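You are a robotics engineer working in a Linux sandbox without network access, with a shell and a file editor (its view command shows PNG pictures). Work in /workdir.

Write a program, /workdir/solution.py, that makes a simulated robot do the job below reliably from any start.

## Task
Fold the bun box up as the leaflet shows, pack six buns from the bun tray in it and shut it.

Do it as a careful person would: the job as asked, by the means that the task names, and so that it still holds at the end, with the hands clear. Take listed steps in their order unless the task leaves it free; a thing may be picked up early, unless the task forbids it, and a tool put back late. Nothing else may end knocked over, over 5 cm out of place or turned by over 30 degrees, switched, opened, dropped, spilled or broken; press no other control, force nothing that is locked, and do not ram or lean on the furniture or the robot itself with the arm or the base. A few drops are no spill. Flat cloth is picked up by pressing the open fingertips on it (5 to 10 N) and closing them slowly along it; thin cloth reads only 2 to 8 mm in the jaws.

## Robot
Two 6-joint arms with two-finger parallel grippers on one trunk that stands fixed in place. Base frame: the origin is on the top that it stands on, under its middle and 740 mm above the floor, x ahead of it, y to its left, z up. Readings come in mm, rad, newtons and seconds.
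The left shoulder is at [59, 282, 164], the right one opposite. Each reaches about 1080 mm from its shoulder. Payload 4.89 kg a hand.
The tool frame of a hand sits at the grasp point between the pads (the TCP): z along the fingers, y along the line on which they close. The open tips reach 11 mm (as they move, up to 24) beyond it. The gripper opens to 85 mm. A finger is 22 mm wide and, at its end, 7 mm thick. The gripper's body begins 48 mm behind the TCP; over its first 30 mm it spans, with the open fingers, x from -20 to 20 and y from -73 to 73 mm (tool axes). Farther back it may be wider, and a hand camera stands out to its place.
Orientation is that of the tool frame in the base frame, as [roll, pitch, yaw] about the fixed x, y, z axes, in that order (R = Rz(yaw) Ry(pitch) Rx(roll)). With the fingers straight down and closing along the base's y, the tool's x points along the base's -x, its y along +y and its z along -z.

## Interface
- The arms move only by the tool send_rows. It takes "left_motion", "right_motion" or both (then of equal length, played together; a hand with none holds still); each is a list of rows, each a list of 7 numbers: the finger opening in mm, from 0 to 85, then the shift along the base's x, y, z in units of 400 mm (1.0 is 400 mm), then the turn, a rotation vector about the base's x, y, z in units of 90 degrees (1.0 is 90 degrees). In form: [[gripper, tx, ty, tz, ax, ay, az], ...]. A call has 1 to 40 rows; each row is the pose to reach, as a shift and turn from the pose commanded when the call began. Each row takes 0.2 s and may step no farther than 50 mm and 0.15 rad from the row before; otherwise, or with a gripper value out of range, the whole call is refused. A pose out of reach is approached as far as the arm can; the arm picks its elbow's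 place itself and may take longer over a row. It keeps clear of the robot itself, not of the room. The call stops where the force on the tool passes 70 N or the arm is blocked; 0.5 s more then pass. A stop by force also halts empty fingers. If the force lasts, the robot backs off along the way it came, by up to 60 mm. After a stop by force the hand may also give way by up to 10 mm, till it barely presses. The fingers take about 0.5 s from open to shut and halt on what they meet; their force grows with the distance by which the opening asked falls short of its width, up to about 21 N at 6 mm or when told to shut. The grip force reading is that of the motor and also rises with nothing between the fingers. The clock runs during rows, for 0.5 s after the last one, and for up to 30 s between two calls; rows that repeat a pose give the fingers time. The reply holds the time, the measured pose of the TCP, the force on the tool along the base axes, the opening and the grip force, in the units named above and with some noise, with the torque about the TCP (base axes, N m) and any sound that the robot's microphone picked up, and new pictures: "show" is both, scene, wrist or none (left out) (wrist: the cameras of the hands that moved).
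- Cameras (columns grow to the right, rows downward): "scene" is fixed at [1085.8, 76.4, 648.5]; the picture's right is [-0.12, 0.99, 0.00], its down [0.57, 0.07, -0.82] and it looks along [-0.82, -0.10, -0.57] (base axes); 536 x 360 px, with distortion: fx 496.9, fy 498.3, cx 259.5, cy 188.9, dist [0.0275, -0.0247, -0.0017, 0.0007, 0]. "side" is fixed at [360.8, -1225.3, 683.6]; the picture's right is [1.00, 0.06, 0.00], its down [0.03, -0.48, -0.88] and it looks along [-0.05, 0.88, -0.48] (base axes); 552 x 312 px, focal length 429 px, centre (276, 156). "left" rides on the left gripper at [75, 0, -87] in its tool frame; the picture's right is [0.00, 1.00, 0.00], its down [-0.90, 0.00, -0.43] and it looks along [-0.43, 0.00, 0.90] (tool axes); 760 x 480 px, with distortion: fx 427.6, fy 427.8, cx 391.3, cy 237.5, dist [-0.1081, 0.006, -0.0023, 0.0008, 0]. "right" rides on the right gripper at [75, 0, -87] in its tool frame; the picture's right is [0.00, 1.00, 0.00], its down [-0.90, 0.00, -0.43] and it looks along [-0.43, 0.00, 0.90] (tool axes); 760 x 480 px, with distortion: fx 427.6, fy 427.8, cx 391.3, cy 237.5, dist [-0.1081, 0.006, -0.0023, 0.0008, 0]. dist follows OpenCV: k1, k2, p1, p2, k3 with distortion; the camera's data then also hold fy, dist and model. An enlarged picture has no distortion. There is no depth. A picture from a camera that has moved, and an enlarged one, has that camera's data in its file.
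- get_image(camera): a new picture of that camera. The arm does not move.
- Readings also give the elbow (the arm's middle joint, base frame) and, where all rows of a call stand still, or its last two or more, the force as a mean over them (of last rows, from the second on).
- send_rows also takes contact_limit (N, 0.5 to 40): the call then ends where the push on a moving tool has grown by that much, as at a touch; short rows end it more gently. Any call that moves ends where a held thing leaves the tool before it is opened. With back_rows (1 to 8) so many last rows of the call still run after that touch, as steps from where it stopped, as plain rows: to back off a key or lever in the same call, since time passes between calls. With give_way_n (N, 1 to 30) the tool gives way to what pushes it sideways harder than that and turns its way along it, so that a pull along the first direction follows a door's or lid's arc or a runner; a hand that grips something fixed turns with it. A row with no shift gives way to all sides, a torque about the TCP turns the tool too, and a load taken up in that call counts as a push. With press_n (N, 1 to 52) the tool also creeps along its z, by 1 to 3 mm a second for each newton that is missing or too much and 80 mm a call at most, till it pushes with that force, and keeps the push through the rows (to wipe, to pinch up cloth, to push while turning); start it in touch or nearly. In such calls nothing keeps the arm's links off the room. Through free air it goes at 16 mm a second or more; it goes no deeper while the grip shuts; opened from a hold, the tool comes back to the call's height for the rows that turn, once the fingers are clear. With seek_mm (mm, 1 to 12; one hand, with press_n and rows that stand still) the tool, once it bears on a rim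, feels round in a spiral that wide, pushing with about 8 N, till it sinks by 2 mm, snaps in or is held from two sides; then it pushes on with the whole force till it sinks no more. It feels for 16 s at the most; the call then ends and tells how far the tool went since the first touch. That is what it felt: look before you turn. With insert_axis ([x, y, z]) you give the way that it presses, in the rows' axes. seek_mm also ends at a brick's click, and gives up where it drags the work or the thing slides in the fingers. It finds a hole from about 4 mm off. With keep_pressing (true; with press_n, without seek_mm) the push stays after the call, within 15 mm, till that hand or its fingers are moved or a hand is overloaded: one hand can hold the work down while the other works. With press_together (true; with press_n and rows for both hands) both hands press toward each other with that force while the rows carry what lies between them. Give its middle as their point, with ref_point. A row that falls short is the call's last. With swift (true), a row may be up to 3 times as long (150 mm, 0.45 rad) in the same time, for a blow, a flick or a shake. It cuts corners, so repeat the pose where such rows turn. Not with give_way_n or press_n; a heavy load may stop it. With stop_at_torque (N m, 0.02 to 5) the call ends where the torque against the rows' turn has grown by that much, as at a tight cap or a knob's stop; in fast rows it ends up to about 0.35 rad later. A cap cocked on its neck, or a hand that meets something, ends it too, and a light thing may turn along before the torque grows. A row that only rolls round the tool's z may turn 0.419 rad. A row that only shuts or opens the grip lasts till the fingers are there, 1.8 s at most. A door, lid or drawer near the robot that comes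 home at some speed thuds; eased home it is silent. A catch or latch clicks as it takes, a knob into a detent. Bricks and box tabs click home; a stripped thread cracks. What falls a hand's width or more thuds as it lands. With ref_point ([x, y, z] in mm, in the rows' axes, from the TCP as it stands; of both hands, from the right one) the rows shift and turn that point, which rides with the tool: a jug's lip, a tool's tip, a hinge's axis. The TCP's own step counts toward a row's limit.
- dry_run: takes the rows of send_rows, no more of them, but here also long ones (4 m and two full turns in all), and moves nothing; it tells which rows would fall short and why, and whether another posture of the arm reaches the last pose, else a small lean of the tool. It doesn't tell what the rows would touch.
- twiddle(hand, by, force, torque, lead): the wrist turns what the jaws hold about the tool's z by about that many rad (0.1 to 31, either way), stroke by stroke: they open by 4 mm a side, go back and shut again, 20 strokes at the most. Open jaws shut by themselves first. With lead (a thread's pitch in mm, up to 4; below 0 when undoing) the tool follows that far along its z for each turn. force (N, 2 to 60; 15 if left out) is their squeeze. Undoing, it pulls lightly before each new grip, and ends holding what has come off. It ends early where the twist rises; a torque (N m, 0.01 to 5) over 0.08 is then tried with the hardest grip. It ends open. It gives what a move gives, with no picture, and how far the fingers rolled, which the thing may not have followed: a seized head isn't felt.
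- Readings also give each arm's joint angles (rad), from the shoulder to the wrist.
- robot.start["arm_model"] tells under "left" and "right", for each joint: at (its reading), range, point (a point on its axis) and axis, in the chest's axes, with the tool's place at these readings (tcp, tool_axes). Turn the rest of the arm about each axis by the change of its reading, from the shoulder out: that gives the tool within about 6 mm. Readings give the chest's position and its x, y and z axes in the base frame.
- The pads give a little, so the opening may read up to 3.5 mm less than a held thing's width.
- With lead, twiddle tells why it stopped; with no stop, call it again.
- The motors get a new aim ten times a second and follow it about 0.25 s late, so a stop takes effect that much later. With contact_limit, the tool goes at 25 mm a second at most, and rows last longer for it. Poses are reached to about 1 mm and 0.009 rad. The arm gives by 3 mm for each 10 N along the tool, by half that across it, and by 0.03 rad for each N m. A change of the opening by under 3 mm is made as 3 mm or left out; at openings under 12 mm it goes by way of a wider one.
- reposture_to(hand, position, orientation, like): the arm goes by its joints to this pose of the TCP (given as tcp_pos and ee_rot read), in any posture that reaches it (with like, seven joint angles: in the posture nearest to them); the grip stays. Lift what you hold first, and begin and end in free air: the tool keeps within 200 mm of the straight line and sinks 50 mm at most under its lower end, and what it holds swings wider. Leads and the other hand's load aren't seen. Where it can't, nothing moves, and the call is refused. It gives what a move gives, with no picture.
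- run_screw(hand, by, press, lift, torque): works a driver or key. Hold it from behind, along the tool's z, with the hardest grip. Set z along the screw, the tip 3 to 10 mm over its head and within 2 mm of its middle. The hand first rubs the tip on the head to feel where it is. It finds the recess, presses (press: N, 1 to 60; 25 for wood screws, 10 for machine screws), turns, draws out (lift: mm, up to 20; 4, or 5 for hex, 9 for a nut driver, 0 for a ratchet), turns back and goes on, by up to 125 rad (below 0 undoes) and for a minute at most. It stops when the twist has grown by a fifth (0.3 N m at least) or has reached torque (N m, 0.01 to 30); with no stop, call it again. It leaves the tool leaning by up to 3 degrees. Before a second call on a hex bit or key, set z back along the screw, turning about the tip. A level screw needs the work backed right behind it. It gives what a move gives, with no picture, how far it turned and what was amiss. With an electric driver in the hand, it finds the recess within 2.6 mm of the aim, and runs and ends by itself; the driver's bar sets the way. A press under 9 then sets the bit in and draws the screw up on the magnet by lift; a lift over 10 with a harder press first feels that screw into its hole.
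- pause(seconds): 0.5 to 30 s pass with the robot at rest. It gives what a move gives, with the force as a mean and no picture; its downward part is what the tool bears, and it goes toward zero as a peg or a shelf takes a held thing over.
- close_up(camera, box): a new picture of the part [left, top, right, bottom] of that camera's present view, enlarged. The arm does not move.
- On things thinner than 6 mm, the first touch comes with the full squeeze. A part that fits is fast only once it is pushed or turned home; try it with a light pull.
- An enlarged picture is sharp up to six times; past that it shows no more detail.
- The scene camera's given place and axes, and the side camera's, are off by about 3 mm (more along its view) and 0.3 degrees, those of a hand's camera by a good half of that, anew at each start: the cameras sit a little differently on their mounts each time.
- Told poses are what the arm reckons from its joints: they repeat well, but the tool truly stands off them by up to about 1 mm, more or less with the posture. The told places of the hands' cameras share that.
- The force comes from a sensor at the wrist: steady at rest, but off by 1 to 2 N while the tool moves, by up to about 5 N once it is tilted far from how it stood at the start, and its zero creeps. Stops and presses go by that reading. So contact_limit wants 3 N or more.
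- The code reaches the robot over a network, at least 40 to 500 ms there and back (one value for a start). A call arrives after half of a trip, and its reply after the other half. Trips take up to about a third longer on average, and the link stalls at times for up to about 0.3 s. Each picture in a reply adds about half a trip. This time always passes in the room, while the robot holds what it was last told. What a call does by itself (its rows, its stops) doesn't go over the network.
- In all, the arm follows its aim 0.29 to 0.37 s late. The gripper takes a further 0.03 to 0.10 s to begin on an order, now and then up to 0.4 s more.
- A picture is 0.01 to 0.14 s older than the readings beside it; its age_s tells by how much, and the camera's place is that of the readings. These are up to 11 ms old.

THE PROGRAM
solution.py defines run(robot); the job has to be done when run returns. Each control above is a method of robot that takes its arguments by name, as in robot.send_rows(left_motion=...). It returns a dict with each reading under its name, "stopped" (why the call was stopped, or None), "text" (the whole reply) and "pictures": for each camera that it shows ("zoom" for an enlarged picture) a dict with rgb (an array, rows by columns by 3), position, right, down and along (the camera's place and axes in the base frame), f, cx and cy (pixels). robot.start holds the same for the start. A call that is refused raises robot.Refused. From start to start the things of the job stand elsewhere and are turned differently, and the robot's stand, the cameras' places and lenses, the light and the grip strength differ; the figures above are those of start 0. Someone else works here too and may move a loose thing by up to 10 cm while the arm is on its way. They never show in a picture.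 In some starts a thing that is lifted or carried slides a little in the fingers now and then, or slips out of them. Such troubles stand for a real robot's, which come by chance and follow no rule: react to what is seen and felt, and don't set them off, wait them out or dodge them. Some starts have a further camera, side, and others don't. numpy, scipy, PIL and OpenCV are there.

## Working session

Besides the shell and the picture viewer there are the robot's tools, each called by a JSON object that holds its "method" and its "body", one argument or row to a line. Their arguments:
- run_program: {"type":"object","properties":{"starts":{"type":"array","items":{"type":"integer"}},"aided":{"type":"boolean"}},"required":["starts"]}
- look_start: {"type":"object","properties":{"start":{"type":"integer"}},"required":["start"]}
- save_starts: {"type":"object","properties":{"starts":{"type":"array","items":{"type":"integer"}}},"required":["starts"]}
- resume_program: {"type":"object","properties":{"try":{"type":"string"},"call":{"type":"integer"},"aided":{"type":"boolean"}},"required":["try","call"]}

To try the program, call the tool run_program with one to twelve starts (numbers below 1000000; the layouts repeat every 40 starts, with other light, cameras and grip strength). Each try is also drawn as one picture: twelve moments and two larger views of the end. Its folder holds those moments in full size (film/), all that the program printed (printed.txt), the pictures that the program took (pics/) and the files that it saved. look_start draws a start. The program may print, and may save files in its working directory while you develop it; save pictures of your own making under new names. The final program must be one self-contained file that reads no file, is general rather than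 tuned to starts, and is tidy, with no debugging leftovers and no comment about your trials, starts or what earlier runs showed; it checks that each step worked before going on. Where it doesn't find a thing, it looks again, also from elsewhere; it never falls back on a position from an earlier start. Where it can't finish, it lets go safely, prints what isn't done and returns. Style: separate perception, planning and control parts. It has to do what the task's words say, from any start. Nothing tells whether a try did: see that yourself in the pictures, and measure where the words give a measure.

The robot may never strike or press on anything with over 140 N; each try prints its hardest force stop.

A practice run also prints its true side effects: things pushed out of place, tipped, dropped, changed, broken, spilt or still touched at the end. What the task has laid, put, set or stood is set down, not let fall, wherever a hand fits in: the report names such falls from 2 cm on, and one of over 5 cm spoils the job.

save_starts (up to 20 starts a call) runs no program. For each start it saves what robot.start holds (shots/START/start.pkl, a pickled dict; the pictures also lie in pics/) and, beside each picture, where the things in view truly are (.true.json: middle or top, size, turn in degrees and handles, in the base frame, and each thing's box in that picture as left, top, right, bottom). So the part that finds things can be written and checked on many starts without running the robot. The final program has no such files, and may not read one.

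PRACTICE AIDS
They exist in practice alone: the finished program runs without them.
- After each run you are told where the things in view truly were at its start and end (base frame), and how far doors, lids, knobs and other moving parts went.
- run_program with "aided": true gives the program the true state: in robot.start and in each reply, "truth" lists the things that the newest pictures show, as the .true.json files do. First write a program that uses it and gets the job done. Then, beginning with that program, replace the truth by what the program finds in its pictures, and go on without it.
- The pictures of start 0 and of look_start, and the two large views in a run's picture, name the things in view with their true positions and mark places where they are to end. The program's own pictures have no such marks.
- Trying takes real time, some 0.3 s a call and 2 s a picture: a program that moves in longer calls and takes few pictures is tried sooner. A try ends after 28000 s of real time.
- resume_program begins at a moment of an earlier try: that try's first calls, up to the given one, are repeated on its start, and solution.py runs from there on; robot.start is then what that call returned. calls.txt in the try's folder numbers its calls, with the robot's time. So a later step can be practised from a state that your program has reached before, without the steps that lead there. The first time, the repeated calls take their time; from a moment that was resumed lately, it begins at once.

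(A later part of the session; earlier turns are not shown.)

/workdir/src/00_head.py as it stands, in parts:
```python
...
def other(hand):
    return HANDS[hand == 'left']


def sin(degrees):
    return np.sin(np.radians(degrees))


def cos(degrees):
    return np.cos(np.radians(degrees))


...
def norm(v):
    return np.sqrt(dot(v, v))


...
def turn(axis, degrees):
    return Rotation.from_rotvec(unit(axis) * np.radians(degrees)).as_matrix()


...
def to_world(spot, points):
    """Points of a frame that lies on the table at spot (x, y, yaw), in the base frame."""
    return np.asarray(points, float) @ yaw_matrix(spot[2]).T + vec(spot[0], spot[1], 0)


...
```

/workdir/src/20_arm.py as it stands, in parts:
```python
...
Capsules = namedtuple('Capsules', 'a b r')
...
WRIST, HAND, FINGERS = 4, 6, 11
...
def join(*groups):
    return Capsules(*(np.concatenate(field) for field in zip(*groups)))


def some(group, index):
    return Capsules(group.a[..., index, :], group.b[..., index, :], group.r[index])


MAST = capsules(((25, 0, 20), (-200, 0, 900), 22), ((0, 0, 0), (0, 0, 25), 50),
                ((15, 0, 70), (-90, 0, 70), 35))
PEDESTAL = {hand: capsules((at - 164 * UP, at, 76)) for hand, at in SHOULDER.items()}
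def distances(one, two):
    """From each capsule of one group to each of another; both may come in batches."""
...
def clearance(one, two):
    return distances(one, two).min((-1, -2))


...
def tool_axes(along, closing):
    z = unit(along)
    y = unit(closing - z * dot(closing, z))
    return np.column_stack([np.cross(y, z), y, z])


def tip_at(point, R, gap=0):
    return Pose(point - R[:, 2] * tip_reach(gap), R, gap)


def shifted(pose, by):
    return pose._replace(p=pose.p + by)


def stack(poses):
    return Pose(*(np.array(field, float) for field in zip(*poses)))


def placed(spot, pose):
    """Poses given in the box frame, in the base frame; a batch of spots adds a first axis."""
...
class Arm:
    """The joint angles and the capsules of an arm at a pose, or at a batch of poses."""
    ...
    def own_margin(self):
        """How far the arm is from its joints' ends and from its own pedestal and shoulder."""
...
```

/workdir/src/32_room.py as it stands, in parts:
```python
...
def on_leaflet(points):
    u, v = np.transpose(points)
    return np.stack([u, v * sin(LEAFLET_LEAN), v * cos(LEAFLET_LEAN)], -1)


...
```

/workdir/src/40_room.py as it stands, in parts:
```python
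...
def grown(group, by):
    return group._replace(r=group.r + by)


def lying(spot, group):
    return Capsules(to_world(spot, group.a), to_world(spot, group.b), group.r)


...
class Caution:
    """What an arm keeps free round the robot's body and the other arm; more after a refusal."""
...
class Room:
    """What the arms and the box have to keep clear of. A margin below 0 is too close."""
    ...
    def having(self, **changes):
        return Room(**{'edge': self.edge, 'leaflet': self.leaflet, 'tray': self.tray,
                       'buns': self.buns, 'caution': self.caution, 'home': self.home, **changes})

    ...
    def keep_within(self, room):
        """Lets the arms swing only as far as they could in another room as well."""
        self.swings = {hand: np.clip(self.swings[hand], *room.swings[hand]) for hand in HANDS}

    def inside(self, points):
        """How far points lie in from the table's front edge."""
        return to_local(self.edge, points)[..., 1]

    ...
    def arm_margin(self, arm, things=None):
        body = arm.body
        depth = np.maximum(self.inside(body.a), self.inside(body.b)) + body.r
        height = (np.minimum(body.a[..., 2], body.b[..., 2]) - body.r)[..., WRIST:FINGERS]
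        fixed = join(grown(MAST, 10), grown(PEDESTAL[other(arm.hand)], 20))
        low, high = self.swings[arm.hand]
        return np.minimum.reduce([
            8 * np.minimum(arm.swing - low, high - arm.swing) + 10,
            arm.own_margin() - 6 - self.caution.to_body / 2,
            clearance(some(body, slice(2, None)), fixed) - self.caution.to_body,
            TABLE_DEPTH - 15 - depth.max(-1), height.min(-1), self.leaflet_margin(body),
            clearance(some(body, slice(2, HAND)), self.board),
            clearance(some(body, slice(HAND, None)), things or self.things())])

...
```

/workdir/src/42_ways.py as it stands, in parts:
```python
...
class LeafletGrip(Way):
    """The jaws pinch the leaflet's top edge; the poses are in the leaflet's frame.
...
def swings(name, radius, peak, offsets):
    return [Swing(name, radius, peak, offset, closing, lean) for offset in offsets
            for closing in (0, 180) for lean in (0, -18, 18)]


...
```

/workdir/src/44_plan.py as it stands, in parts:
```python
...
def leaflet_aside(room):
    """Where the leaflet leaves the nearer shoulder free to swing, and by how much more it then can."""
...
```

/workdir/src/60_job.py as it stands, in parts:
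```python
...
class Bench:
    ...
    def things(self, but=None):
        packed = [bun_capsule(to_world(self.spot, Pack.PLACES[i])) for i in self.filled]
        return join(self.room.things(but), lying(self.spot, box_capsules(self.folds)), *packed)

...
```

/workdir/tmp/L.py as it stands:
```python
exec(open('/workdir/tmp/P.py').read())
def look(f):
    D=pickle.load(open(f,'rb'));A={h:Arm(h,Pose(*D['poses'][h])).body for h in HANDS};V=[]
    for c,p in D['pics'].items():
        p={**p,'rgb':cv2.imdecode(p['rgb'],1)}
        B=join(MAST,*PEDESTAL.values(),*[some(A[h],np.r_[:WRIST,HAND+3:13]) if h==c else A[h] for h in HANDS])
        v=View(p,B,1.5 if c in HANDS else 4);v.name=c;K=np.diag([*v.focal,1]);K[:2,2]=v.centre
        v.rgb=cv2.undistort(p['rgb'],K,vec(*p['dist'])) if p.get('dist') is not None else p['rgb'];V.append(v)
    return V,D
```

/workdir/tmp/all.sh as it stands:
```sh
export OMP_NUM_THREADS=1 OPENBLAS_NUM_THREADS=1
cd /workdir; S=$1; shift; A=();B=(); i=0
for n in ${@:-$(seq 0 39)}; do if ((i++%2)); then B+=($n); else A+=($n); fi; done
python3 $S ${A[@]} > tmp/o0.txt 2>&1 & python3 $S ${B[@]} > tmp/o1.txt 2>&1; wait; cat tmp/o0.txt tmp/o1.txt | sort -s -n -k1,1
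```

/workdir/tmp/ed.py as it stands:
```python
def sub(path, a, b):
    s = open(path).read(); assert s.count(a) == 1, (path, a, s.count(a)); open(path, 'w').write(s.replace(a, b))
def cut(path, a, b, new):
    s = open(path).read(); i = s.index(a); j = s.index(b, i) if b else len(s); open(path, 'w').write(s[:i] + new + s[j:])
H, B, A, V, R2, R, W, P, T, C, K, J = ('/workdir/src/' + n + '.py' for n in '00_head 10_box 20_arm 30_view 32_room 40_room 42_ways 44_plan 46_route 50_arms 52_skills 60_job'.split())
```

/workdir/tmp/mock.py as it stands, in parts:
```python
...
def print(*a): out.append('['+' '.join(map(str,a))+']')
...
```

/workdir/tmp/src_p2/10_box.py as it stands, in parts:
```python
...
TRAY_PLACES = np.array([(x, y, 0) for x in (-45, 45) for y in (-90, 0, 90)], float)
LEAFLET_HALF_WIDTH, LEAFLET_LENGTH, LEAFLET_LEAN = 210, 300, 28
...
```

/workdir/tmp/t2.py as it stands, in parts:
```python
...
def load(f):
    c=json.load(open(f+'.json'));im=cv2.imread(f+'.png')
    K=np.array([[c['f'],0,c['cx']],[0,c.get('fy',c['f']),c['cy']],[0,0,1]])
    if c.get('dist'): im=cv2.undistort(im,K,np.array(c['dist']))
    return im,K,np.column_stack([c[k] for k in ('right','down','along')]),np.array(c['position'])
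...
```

View /workdir/runs/058_start251/film.png

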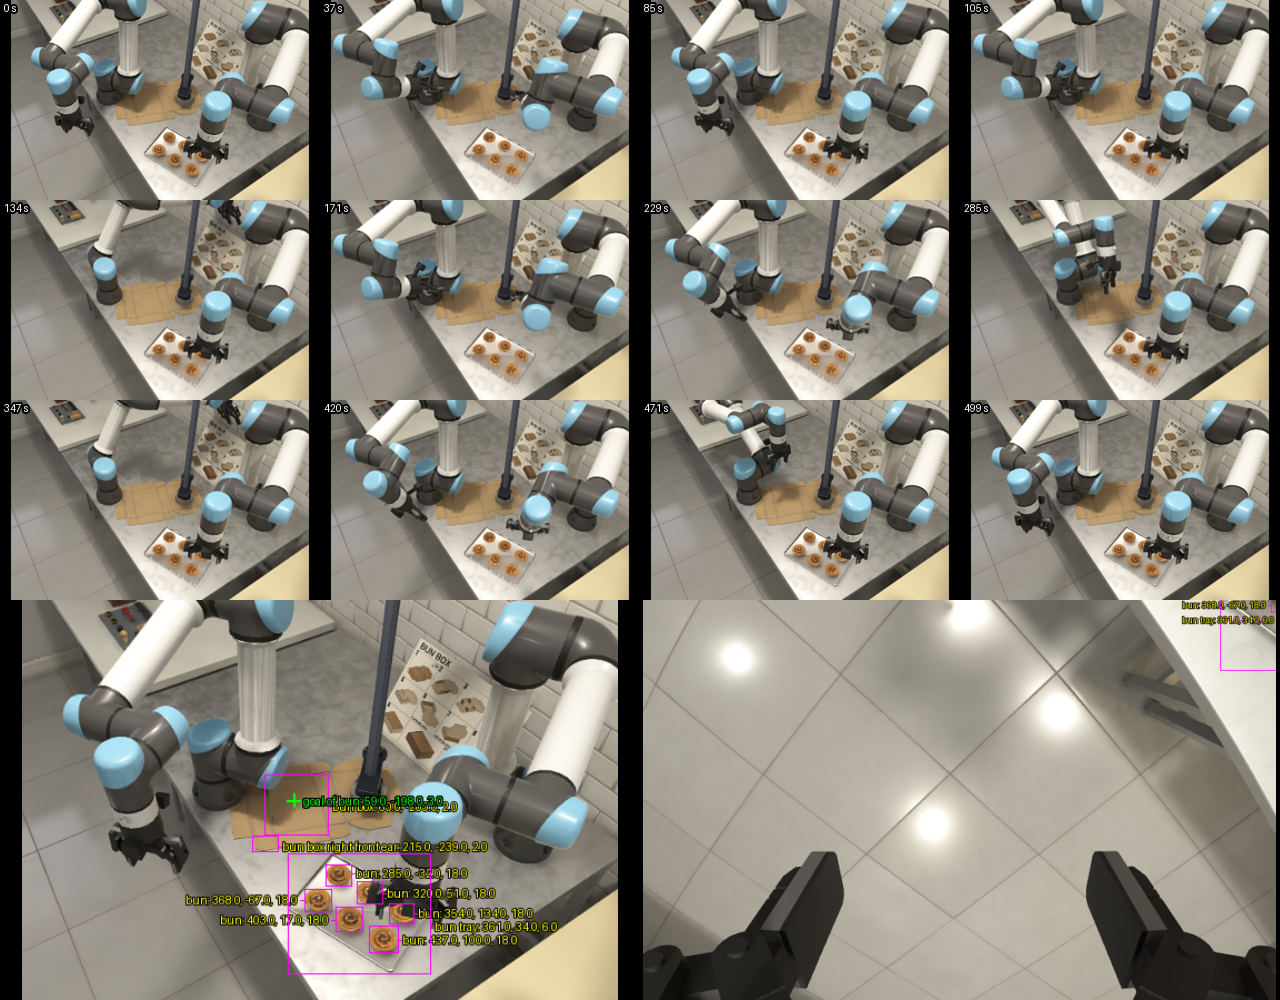

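```bash
cd /workdir; cat > tmp/r4.py <<'E'
exec(open('/workdir/tmp/L.py').read())
np.set_printoptions(precision=0)
for s,k in((251,0),(259,0),(259,4),(256,4),(256,5)):
    why,(a,b)=pickle.load(open(f'/workdir/runs/058_start{s}/refusals.pkl','rb'))[k];a=Capsules(*a)
    print(s,'elbow',a.a[3],'first',a.b[3],'w1end',a.b[4],'w2',a.a[5],'centre',a.b[5],'tip',a.b[11],'mast',distances(a,some(MAST,[0]))[:7,0])
E
python3 tmp/r4.py; ls start0/pics; python3 -c "
import pickle
r=pickle.load(open('/workdir/shots/12/start.pkl','rb'));print(r.keys());print(r['arm_model'].keys());print([k for k in r['arm_model']['right']])"
```

```text
251 elbow [ -67. -240.  528.] first [-288.   74.  449.] w1end [-378.   10.  449.] w2 [-385.  -21.  449.] centre [-455.   78.  452.] tip [-257.  182.  337.] mast [356. 254. 173.  50. 141. 228. 265.]
259 elbow [ -60. -253.  536.] first [-285.   60.  462.] w1end [-375.   -4.  462.] w2 [-381.  -36.  462.] centre [-452.   63.  462.] tip [-252.  168.  351.] mast [356. 265. 186.  53. 130. 223. 253.]
259 elbow [ -68. -242.  528.] first [-294.   72.  462.] w1end [-383.    7.  462.] w2 [-389.  -24.  462.] centre [-460.   75.  459.] tip [-257.  177.  352.] mast [356. 257. 175.  53. 142. 230. 263.]
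256 elbow [ -94. -179.  478.] first [-298.  142.  383.] w1end [-391.   83.  383.] w2 [-399.   52.  383.] centre [-464.  155.  383.] tip [-260.  246.  269.] mast [354. 204. 110.  39. 194. 262. 319.]
256 elbow [ -97. -185.  481.] first [-308.  132.  386.] w1end [-400.   71.  386.] w2 [-407.   40.  387.] centre [-475.  141.  383.] tip [-271.  233.  269.] mast [355. 212. 117.  47. 197. 267. 321.]
000_left.json
000_left.png
000_right.json
000_right.png
000_scene.json
000_scene.png
000_side.json
000_side.png
dict_keys(['stopped', 'text', 'clock', 'left_tcp_pos', 'left_ee_rot', 'left_force', 'left_ft_torque', 'left_finger_gap', 'left_finger_force', 'left_joint angles', 'left_elbow', 'right_tcp_pos', 'right_ee_rot', 'right_force', 'right_ft_torque', 'right_finger_gap', 'right_finger_force', 'right_joint angles', 'right_elbow', 'chest position', 'chest axes', 'pictures', 'arm_model'])
dict_keys(['left', 'right'])
['at', 'range', 'point', 'axis', 'slides', 'tcp', 'tool_axes']
```

View /workdir/start0/pics/000_side.png

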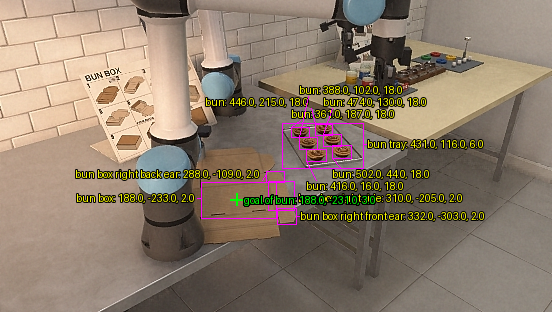

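```bash
cd /workdir/tmp && python3 - <<'E'
from ed import *
sub(R,'''            clearance(some(body, slice(2, None)), fixed) - self.caution.to_body,
''','''            clearance(some(body, slice(2, None)), fixed) - self.caution.to_body,
            clearance(middle_of(some(body, [WRIST - 1])), MAST) - 56 - self.caution.to_body,
''')
sub(R,'''def lying(spot, group):''','''def middle_of(group):
    return Capsules((2 * group.a + group.b) / 3, (group.a + 2 * group.b) / 3, group.r)


def lying(spot, group):''')
E
cd /workdir; cat > tmp/lg4.py <<'E'
exec(open('/workdir/tmp/P.py').read())
W=pickle.load(open('/workdir/tmp/worlds.pkl','rb'))
for n in map(int,sys.argv[1:]):
    w=W[n];room=Room(w['edge'],w['leaflet'],w['tray'],list(to_world(w['tray'],TRAY_PLACES)),Caution())
    goal,gain=leaflet_aside(room)
    if gain<8: continue
    there=room.having(leaflet=goal);room.keep_within(there);things=room.things(room.board)
    ways=list(itertools.product(range(-195,196,15),(-45,-25,0,15,25,35,45),(0,10,20,31),(1,-1)))
    grips=[LeafletGrip(*x) for x in ways];poses=stack([g.poses for g in grips]);ways=np.array(ways)
    m=np.minimum(*(each.arm_margin(Arm('right',placed(each.leaflet,poses)),things).min(1) for each in(room,there)))
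    out=[]
    for up in(0,10,20,31):
        out.append(' '.join(f"{max(-9,m[(ways[:,2]==up)&(abs(ways[:,1])==s)].max()):3.0f}" for s in(0,15,25,35,45)))
    print(n,w['leaflet'].round(),round(norm(goal-w['leaflet'])),' | '.join(out))
E
bash tmp/all.sh tmp/lg4.py
```

```text
0 [-90. 104.  51.] 105  -9  -9  10  15  14 |  -9  -9   8  15  16 |  -9  -1  16  17  18 |   7  -5  18  18  19
1 [-106.  118.   49.] 130  -9  -9   9  14  13 |  -9  -9   2  12  13 |  -9  -9   4  13  13 |  -9   3  16  15  14
3 [-192.  176.   48.] 80  -9  -9  -9  -9  -9 |  -9  -8   0   9  18 |  -9  -5  17  18  17 |  -9  -9  15  17  18
4 [-156.  119.   62.] 80  -9  17  17  17  18 |  -9  17  17  17  17 |  -9  18  18  18  18 |  -9  20  21  21  20
5 [-192.  148.   42.] 80  -9  -9  -9  -9  -9 |  -9  -9  -9  -9  -2 |  -9  -2  10  14  19 |  -9  -9  17  18  17
7 [-130.  110.   34.] 130  -9  -9  -9  -9  -9 |  -9  -9  -9  -9  -9 |  -9  -9  -9  -9  -9 |  -4  -9  13   0   9
9 [-178.  171.   43.] 105  -9  -9  -9  -9  -9 |  -9  -9  -9  -9  -9 |  -9  -9  -9  -9  -9 |  -9  -9  -5  -5  -6
11 [-174.  119.   46.] 80  -9  -9  -9  -9  -9 |  -9  -9  -9  -9  -7 |  -9  -0   8   8   9 |  -9  -2  17  17  17
12 [-174.  120.   47.] 80  -9  -9  -9  -9  -9 |  -9  -9  -9  -2   7 |  -9   0  17  17  17 |  -9  -1  17  17  17
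14 [-173.   34.   36.] 80  -9  -9  -9  -9  -9 |  -9  -5  -3   4  11 |  -9  14  16  16  17 |  -6  16  28  17  28
16 [-184.  176.   42.] 105  -9  -9  -9  -9  -9 |  -9  -9  -9  -9  -9 |  -9  -9  -1   1   3 |  -9  -9   8  15  15
19 [-170.  130.   52.] 80  -9  -9  -9  -7   9 |  -9   7  15  17  17 |  -9   0  16  17  18 |  -9   4  17  17  18
23 [-112.  131.   65.] 80  -9   5  16  17  18 |  -9   9  19  19  19 |  -9  15  20  22  22 |  -9   4  20  21  22
24 [-106.  101.   38.] 130  -9  -9  -9  -9  -9 |  -9  -9  -9  -9  -4 |  -9  -9  -7  13  14 |   5  -9  16  13  13
28 [-169.   64.   42.] 80  -9  -9  -9  -9  -3 |  -9   7  12  17  18 |  -9  11  16  17  17 |  -9  17  17  17  17
31 [-181.  172.   53.] 80  -9  -9  -9  -9  -9 |  -9  -9  -9  -9  -9 |  -9  -8  -4  -1   1 |  -9  -9  13  14  12
32 [-184.  180.   57.] 80  -9  -3   9  18  18 |  -9   7  17  18  17 |  -9  -6  17  17  18 |  -9  -9  16  16  17
34 [-176.  160.   54.] 80  -9  -2   9  18  18 |  -9   5  17  18  17 |  -9  -6  16  17  18 |  -9  -8  17  17  17
38 [-118.  123.   45.] 130  -9  -9  -9  -9  -3 |  -9  -9   1  13  14 |  -9  -9  -3  13  13 |  -9  -9   7  13  14
```

```bash
cd /workdir; cat > tmp/lg5.py <<'E'
exec(open('/workdir/tmp/P.py').read())
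W=pickle.load(open('/workdir/tmp/worlds.pkl','rb'))
class SideGrip:
    def __init__(self, v, slant, upright, flip):
        along, up = on_leaflet([(sin(slant), -cos(slant)), (0, 1)]) @ turn(X, upright).T
        tip = on_leaflet([(-LEAFLET_HALF_WIDTH+25, v)])[0]
        self.down = tip_at(tip, tool_axes(along, flip * np.cross(X, up)))._replace(gap=66)
        self.poses = stack([shifted(self.down, -75*X), self.down])
def parts(room,arm,things):
    body=arm.body;depth = np.maximum(room.inside(body.a), room.inside(body.b)) + body.r
    fixed = join(grown(MAST, 10), grown(PEDESTAL[other(arm.hand)], 20));low,high=room.swings[arm.hand]
    return dict(swing=8*np.minimum(arm.swing-low,high-arm.swing)+10,own=arm.own_margin()-6,fixed=clearance(some(body, slice(2, None)), fixed),fa=clearance(middle_of(some(body, [WRIST - 1])), MAST) - 56,wall=875-depth.max(-1),board=clearance(some(body, slice(2, HAND)), room.board))
for n in map(int,sys.argv[1:]):
    w=W[n];room=Room(w['edge'],w['leaflet'],w['tray'],list(to_world(w['tray'],TRAY_PLACES)),Caution())
    goal,gain=leaflet_aside(room)
    if gain<8: continue
    there=room.having(leaflet=goal);room.keep_within(there);things=room.things(room.board)
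    ways=list(itertools.product((120,160,200,240,275),(35,50,65,80),(0,10),(1,-1)))
    grips=[SideGrip(*x) for x in ways];poses=stack([g.poses for g in grips]);ways=np.array(ways)
    ps=[parts(each,Arm('right', placed(each.leaflet, poses)),things) for each in (room,there)]
    M={k:np.minimum(*[p[k].min(1) for p in ps]) for k in ps[0]};m=np.min(list(M.values()),0)
    out=[]
    for v in(120,160,200,240,275):
        out.append(' '.join(f"{max(-9,m[(ways[:,0]==v)&(ways[:,1]==s)&(ways[:,2]==0)].max()):3.0f}" for s in(35,50,65,80)))
    i=m.argmax()
    print(n,' | '.join(out),ways[i],{k:round(float(v[i])) for k,v in M.items() if k in('wall','fa','fixed','own')})
E
bash tmp/all.sh tmp/lg5.py; ls runs/058_start245/film
```

```text
0  -9  -9  -9  -9 |  -9  -9  -9  -9 |  -9  -9  -9  -9 |  -9  -9  -9  -9 |  -7  -9  -9  -9 [275  35   0   1] {'own': 7, 'fixed': 86, 'fa': 40, 'wall': 64}
1  -9  -9  -9  -9 |  -9  -9  -9  -9 |  -9  -9  -9  -9 |  -9  -9  -9  -9 |  -9  -9  -9  -9 [275  35   0   1] {'own': 6, 'fixed': 82, 'fa': 36, 'wall': 72}
3   9  -9  -9  -9 |  10  -9  -9  -9 |  10  -9  -9  -9 |  -8  -9  -9  -9 |  -9  -9  -9  -9 [275  35  10   1] {'own': 10, 'fixed': 98, 'fa': 52, 'wall': 13}
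4  -9  -9  -9  -9 |  -9  -9  -9  -9 |  -9  -9  -9  -9 |  -9  -9  -9  -9 |  -9  -9  -9  -9 [120  35  10   1] {'own': 4, 'fixed': 128, 'fa': 83, 'wall': 173}
5  10  -9  -9  -9 |  -2  -9  -9  -9 |  -9  -9  -9  -9 |  -9  -9  -9  -9 |  -9  -9  -9  -9 [200  35  10   1] {'own': 10, 'fixed': 99, 'fa': 53, 'wall': 16}
7  -9  -9  -9  -9 |  -9  -9  -9  -9 |  -9  -9  -9  -9 |  -9  -9  -9  -9 |  -9  -9  -9  -9 [120  35  10   1] {'own': 9, 'fixed': 82, 'fa': 36, 'wall': -6}
9  -9  -9  -9  -9 |  -9  -9  -9  -9 |  -9  -9  -9  -9 |  -9  -9  -9  -9 |  -9  -9  -9  -9 [120  35  10   1] {'own': 9, 'fixed': 92, 'fa': 46, 'wall': 20}
11  -3  -9  -9  -9 |  -1  -9  -9  -9 |  -9  -9  -9  -9 |  -9  -9  -9  -9 |  -9  -9  -9  -9 [240  35  10   1] {'own': 8, 'fixed': 106, 'fa': 60, 'wall': 1}
12  -5  -9  -9  -9 |  -3  -9  -9  -9 |  -3  -9  -9  -9 |  -9  -9  -9  -9 |  -9  -9  -9  -9 [275  35  10   1] {'own': 8, 'fixed': 105, 'fa': 59, 'wall': -1}
14  -9  -9  -9  -9 |  -9  -9  -9  -9 |  -9  -9  -9  -9 |  -9  -9  -9  -9 |  -9  -9  -9  -9 [240  35  10   1] {'own': 6, 'fixed': 119, 'fa': 73, 'wall': -4}
16  -0  -9  -9  -9 |  -9  -9  -9  -9 |  -9  -9  -9  -9 |  -9  -9  -9  -9 |  -9  -9  -9  -9 [160  35  10   1] {'own': 10, 'fixed': 90, 'fa': 44, 'wall': 18}
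19  -9  -9  -9  -9 |  -9  -9  -9  -9 |  -9  -9  -9  -9 |  -8  -9  -9  -9 |  -8  -9  -9  -9 [275  35   0   1] {'own': 7, 'fixed': 112, 'fa': 66, 'wall': -8}
23  -9  -9  -9  -9 |  -9  -9  -9  -9 |  -9  -9  -9  -9 |  -9  -9  -9  -9 |  -9  -9  -9  -9 [120  35  10   1] {'own': 7, 'fixed': 91, 'fa': 76, 'wall': 198}
24   5  -9  -9  -9 |  -6  -9  -9  -9 |  -9  -9  -9  -9 |  -9  -9  -9  -9 |  -9  -9  -9  -9 [200  35  10   1] {'own': 8, 'fixed': 73, 'fa': 27, 'wall': 11}
28  -9  -9  -9  -9 |  -9  -9  -9  -9 |  -9  -9  -9  -9 |  -9  -9  -9  -9 |  -9  -9  -9  -9 [240  35   0   1] {'own': 7, 'fixed': 118, 'fa': 72, 'wall': -9}
31   5  -9  -9  -9 |   3  -9  -9  -9 |  -9  -9  -9  -9 |  -9  -9  -9  -9 |  -9  -9  -9  -9 [200  35  10   1] {'own': 9, 'fixed': 100, 'fa': 54, 'wall': 20}
32   1  -9  -9  -9 |   0  -9  -9  -9 |   0  -9  -9  -9 |  -0  -9  -9  -9 |  -0  -9  -9  -9 [120  35  10   1] {'own': 8, 'fixed': 106, 'fa': 60, 'wall': 136}
34  -1  -9  -9  -9 |  -1  -9  -9  -9 |  -1  -9  -9  -9 |  -0  -9  -9  -9 |   0  -9  -9  -9 [275  35   0   1] {'own': 8, 'fixed': 107, 'fa': 61, 'wall': 33}
38  -9  -9  -9  -9 |  -7  -9  -9  -9 |  -4  -9  -9  -9 |  -2  -9  -9  -9 |  -9  -9  -9  -9 [240  35   0   1] {'own': 8, 'fixed': 80, 'fa': 34, 'wall': -1}
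00_0s.png
01_9s.png
02_48s.png
03_62s.png
04_100s.png
05_106s.png
06_144s.png
07_182s.png
08_217s.png
09_253s.png
10_318s.png
11_349s.png
```

```bash
cd /workdir && wc -l src/*.py
```

```text
    93 src/00_head.py
    68 src/10_box.py
   184 src/20_arm.py
   220 src/30_view.py
   149 src/32_room.py
   175 src/40_room.py
   323 src/42_ways.py
   295 src/44_plan.py
   120 src/46_route.py
   149 src/50_arms.py
   184 src/52_skills.py
   428 src/60_job.py
  2388 total
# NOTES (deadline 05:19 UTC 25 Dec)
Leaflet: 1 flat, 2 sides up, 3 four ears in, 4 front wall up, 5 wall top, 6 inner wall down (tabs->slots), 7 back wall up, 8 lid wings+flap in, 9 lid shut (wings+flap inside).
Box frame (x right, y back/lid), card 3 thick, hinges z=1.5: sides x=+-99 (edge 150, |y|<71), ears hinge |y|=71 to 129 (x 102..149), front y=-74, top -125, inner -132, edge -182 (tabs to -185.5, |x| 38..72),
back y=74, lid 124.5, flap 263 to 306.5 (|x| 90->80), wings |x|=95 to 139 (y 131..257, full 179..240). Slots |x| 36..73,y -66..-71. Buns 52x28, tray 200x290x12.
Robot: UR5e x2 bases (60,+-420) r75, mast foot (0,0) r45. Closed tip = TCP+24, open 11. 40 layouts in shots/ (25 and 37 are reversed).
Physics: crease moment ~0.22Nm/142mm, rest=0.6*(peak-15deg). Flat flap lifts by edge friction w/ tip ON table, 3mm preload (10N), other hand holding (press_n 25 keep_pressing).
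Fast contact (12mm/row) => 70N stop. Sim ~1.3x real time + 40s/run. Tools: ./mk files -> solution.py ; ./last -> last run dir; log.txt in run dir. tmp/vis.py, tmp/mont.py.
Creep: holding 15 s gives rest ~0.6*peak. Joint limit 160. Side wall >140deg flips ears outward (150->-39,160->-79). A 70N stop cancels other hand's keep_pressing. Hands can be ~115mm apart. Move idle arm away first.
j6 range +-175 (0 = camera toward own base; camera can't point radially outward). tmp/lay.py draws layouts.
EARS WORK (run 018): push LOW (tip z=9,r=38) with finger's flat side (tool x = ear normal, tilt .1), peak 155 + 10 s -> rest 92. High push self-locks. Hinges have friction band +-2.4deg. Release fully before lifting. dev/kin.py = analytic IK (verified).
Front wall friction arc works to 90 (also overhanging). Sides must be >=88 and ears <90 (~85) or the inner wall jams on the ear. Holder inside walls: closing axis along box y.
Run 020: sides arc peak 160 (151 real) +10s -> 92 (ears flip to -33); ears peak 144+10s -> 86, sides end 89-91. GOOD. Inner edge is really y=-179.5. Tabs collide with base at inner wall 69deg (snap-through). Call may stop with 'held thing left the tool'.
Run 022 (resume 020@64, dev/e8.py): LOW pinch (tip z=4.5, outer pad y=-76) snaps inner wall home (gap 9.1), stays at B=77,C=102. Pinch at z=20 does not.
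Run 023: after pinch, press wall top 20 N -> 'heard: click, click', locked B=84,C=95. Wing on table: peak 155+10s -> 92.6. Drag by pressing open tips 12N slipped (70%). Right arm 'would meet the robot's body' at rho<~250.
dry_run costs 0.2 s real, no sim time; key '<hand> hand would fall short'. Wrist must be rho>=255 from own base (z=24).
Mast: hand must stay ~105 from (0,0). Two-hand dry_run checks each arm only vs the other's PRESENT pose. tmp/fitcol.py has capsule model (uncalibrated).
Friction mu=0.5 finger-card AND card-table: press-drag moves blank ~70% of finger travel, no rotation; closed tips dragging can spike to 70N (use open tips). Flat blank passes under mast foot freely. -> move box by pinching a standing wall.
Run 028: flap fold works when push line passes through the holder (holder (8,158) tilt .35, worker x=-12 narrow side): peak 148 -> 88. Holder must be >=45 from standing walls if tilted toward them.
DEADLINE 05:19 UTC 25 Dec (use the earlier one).
```

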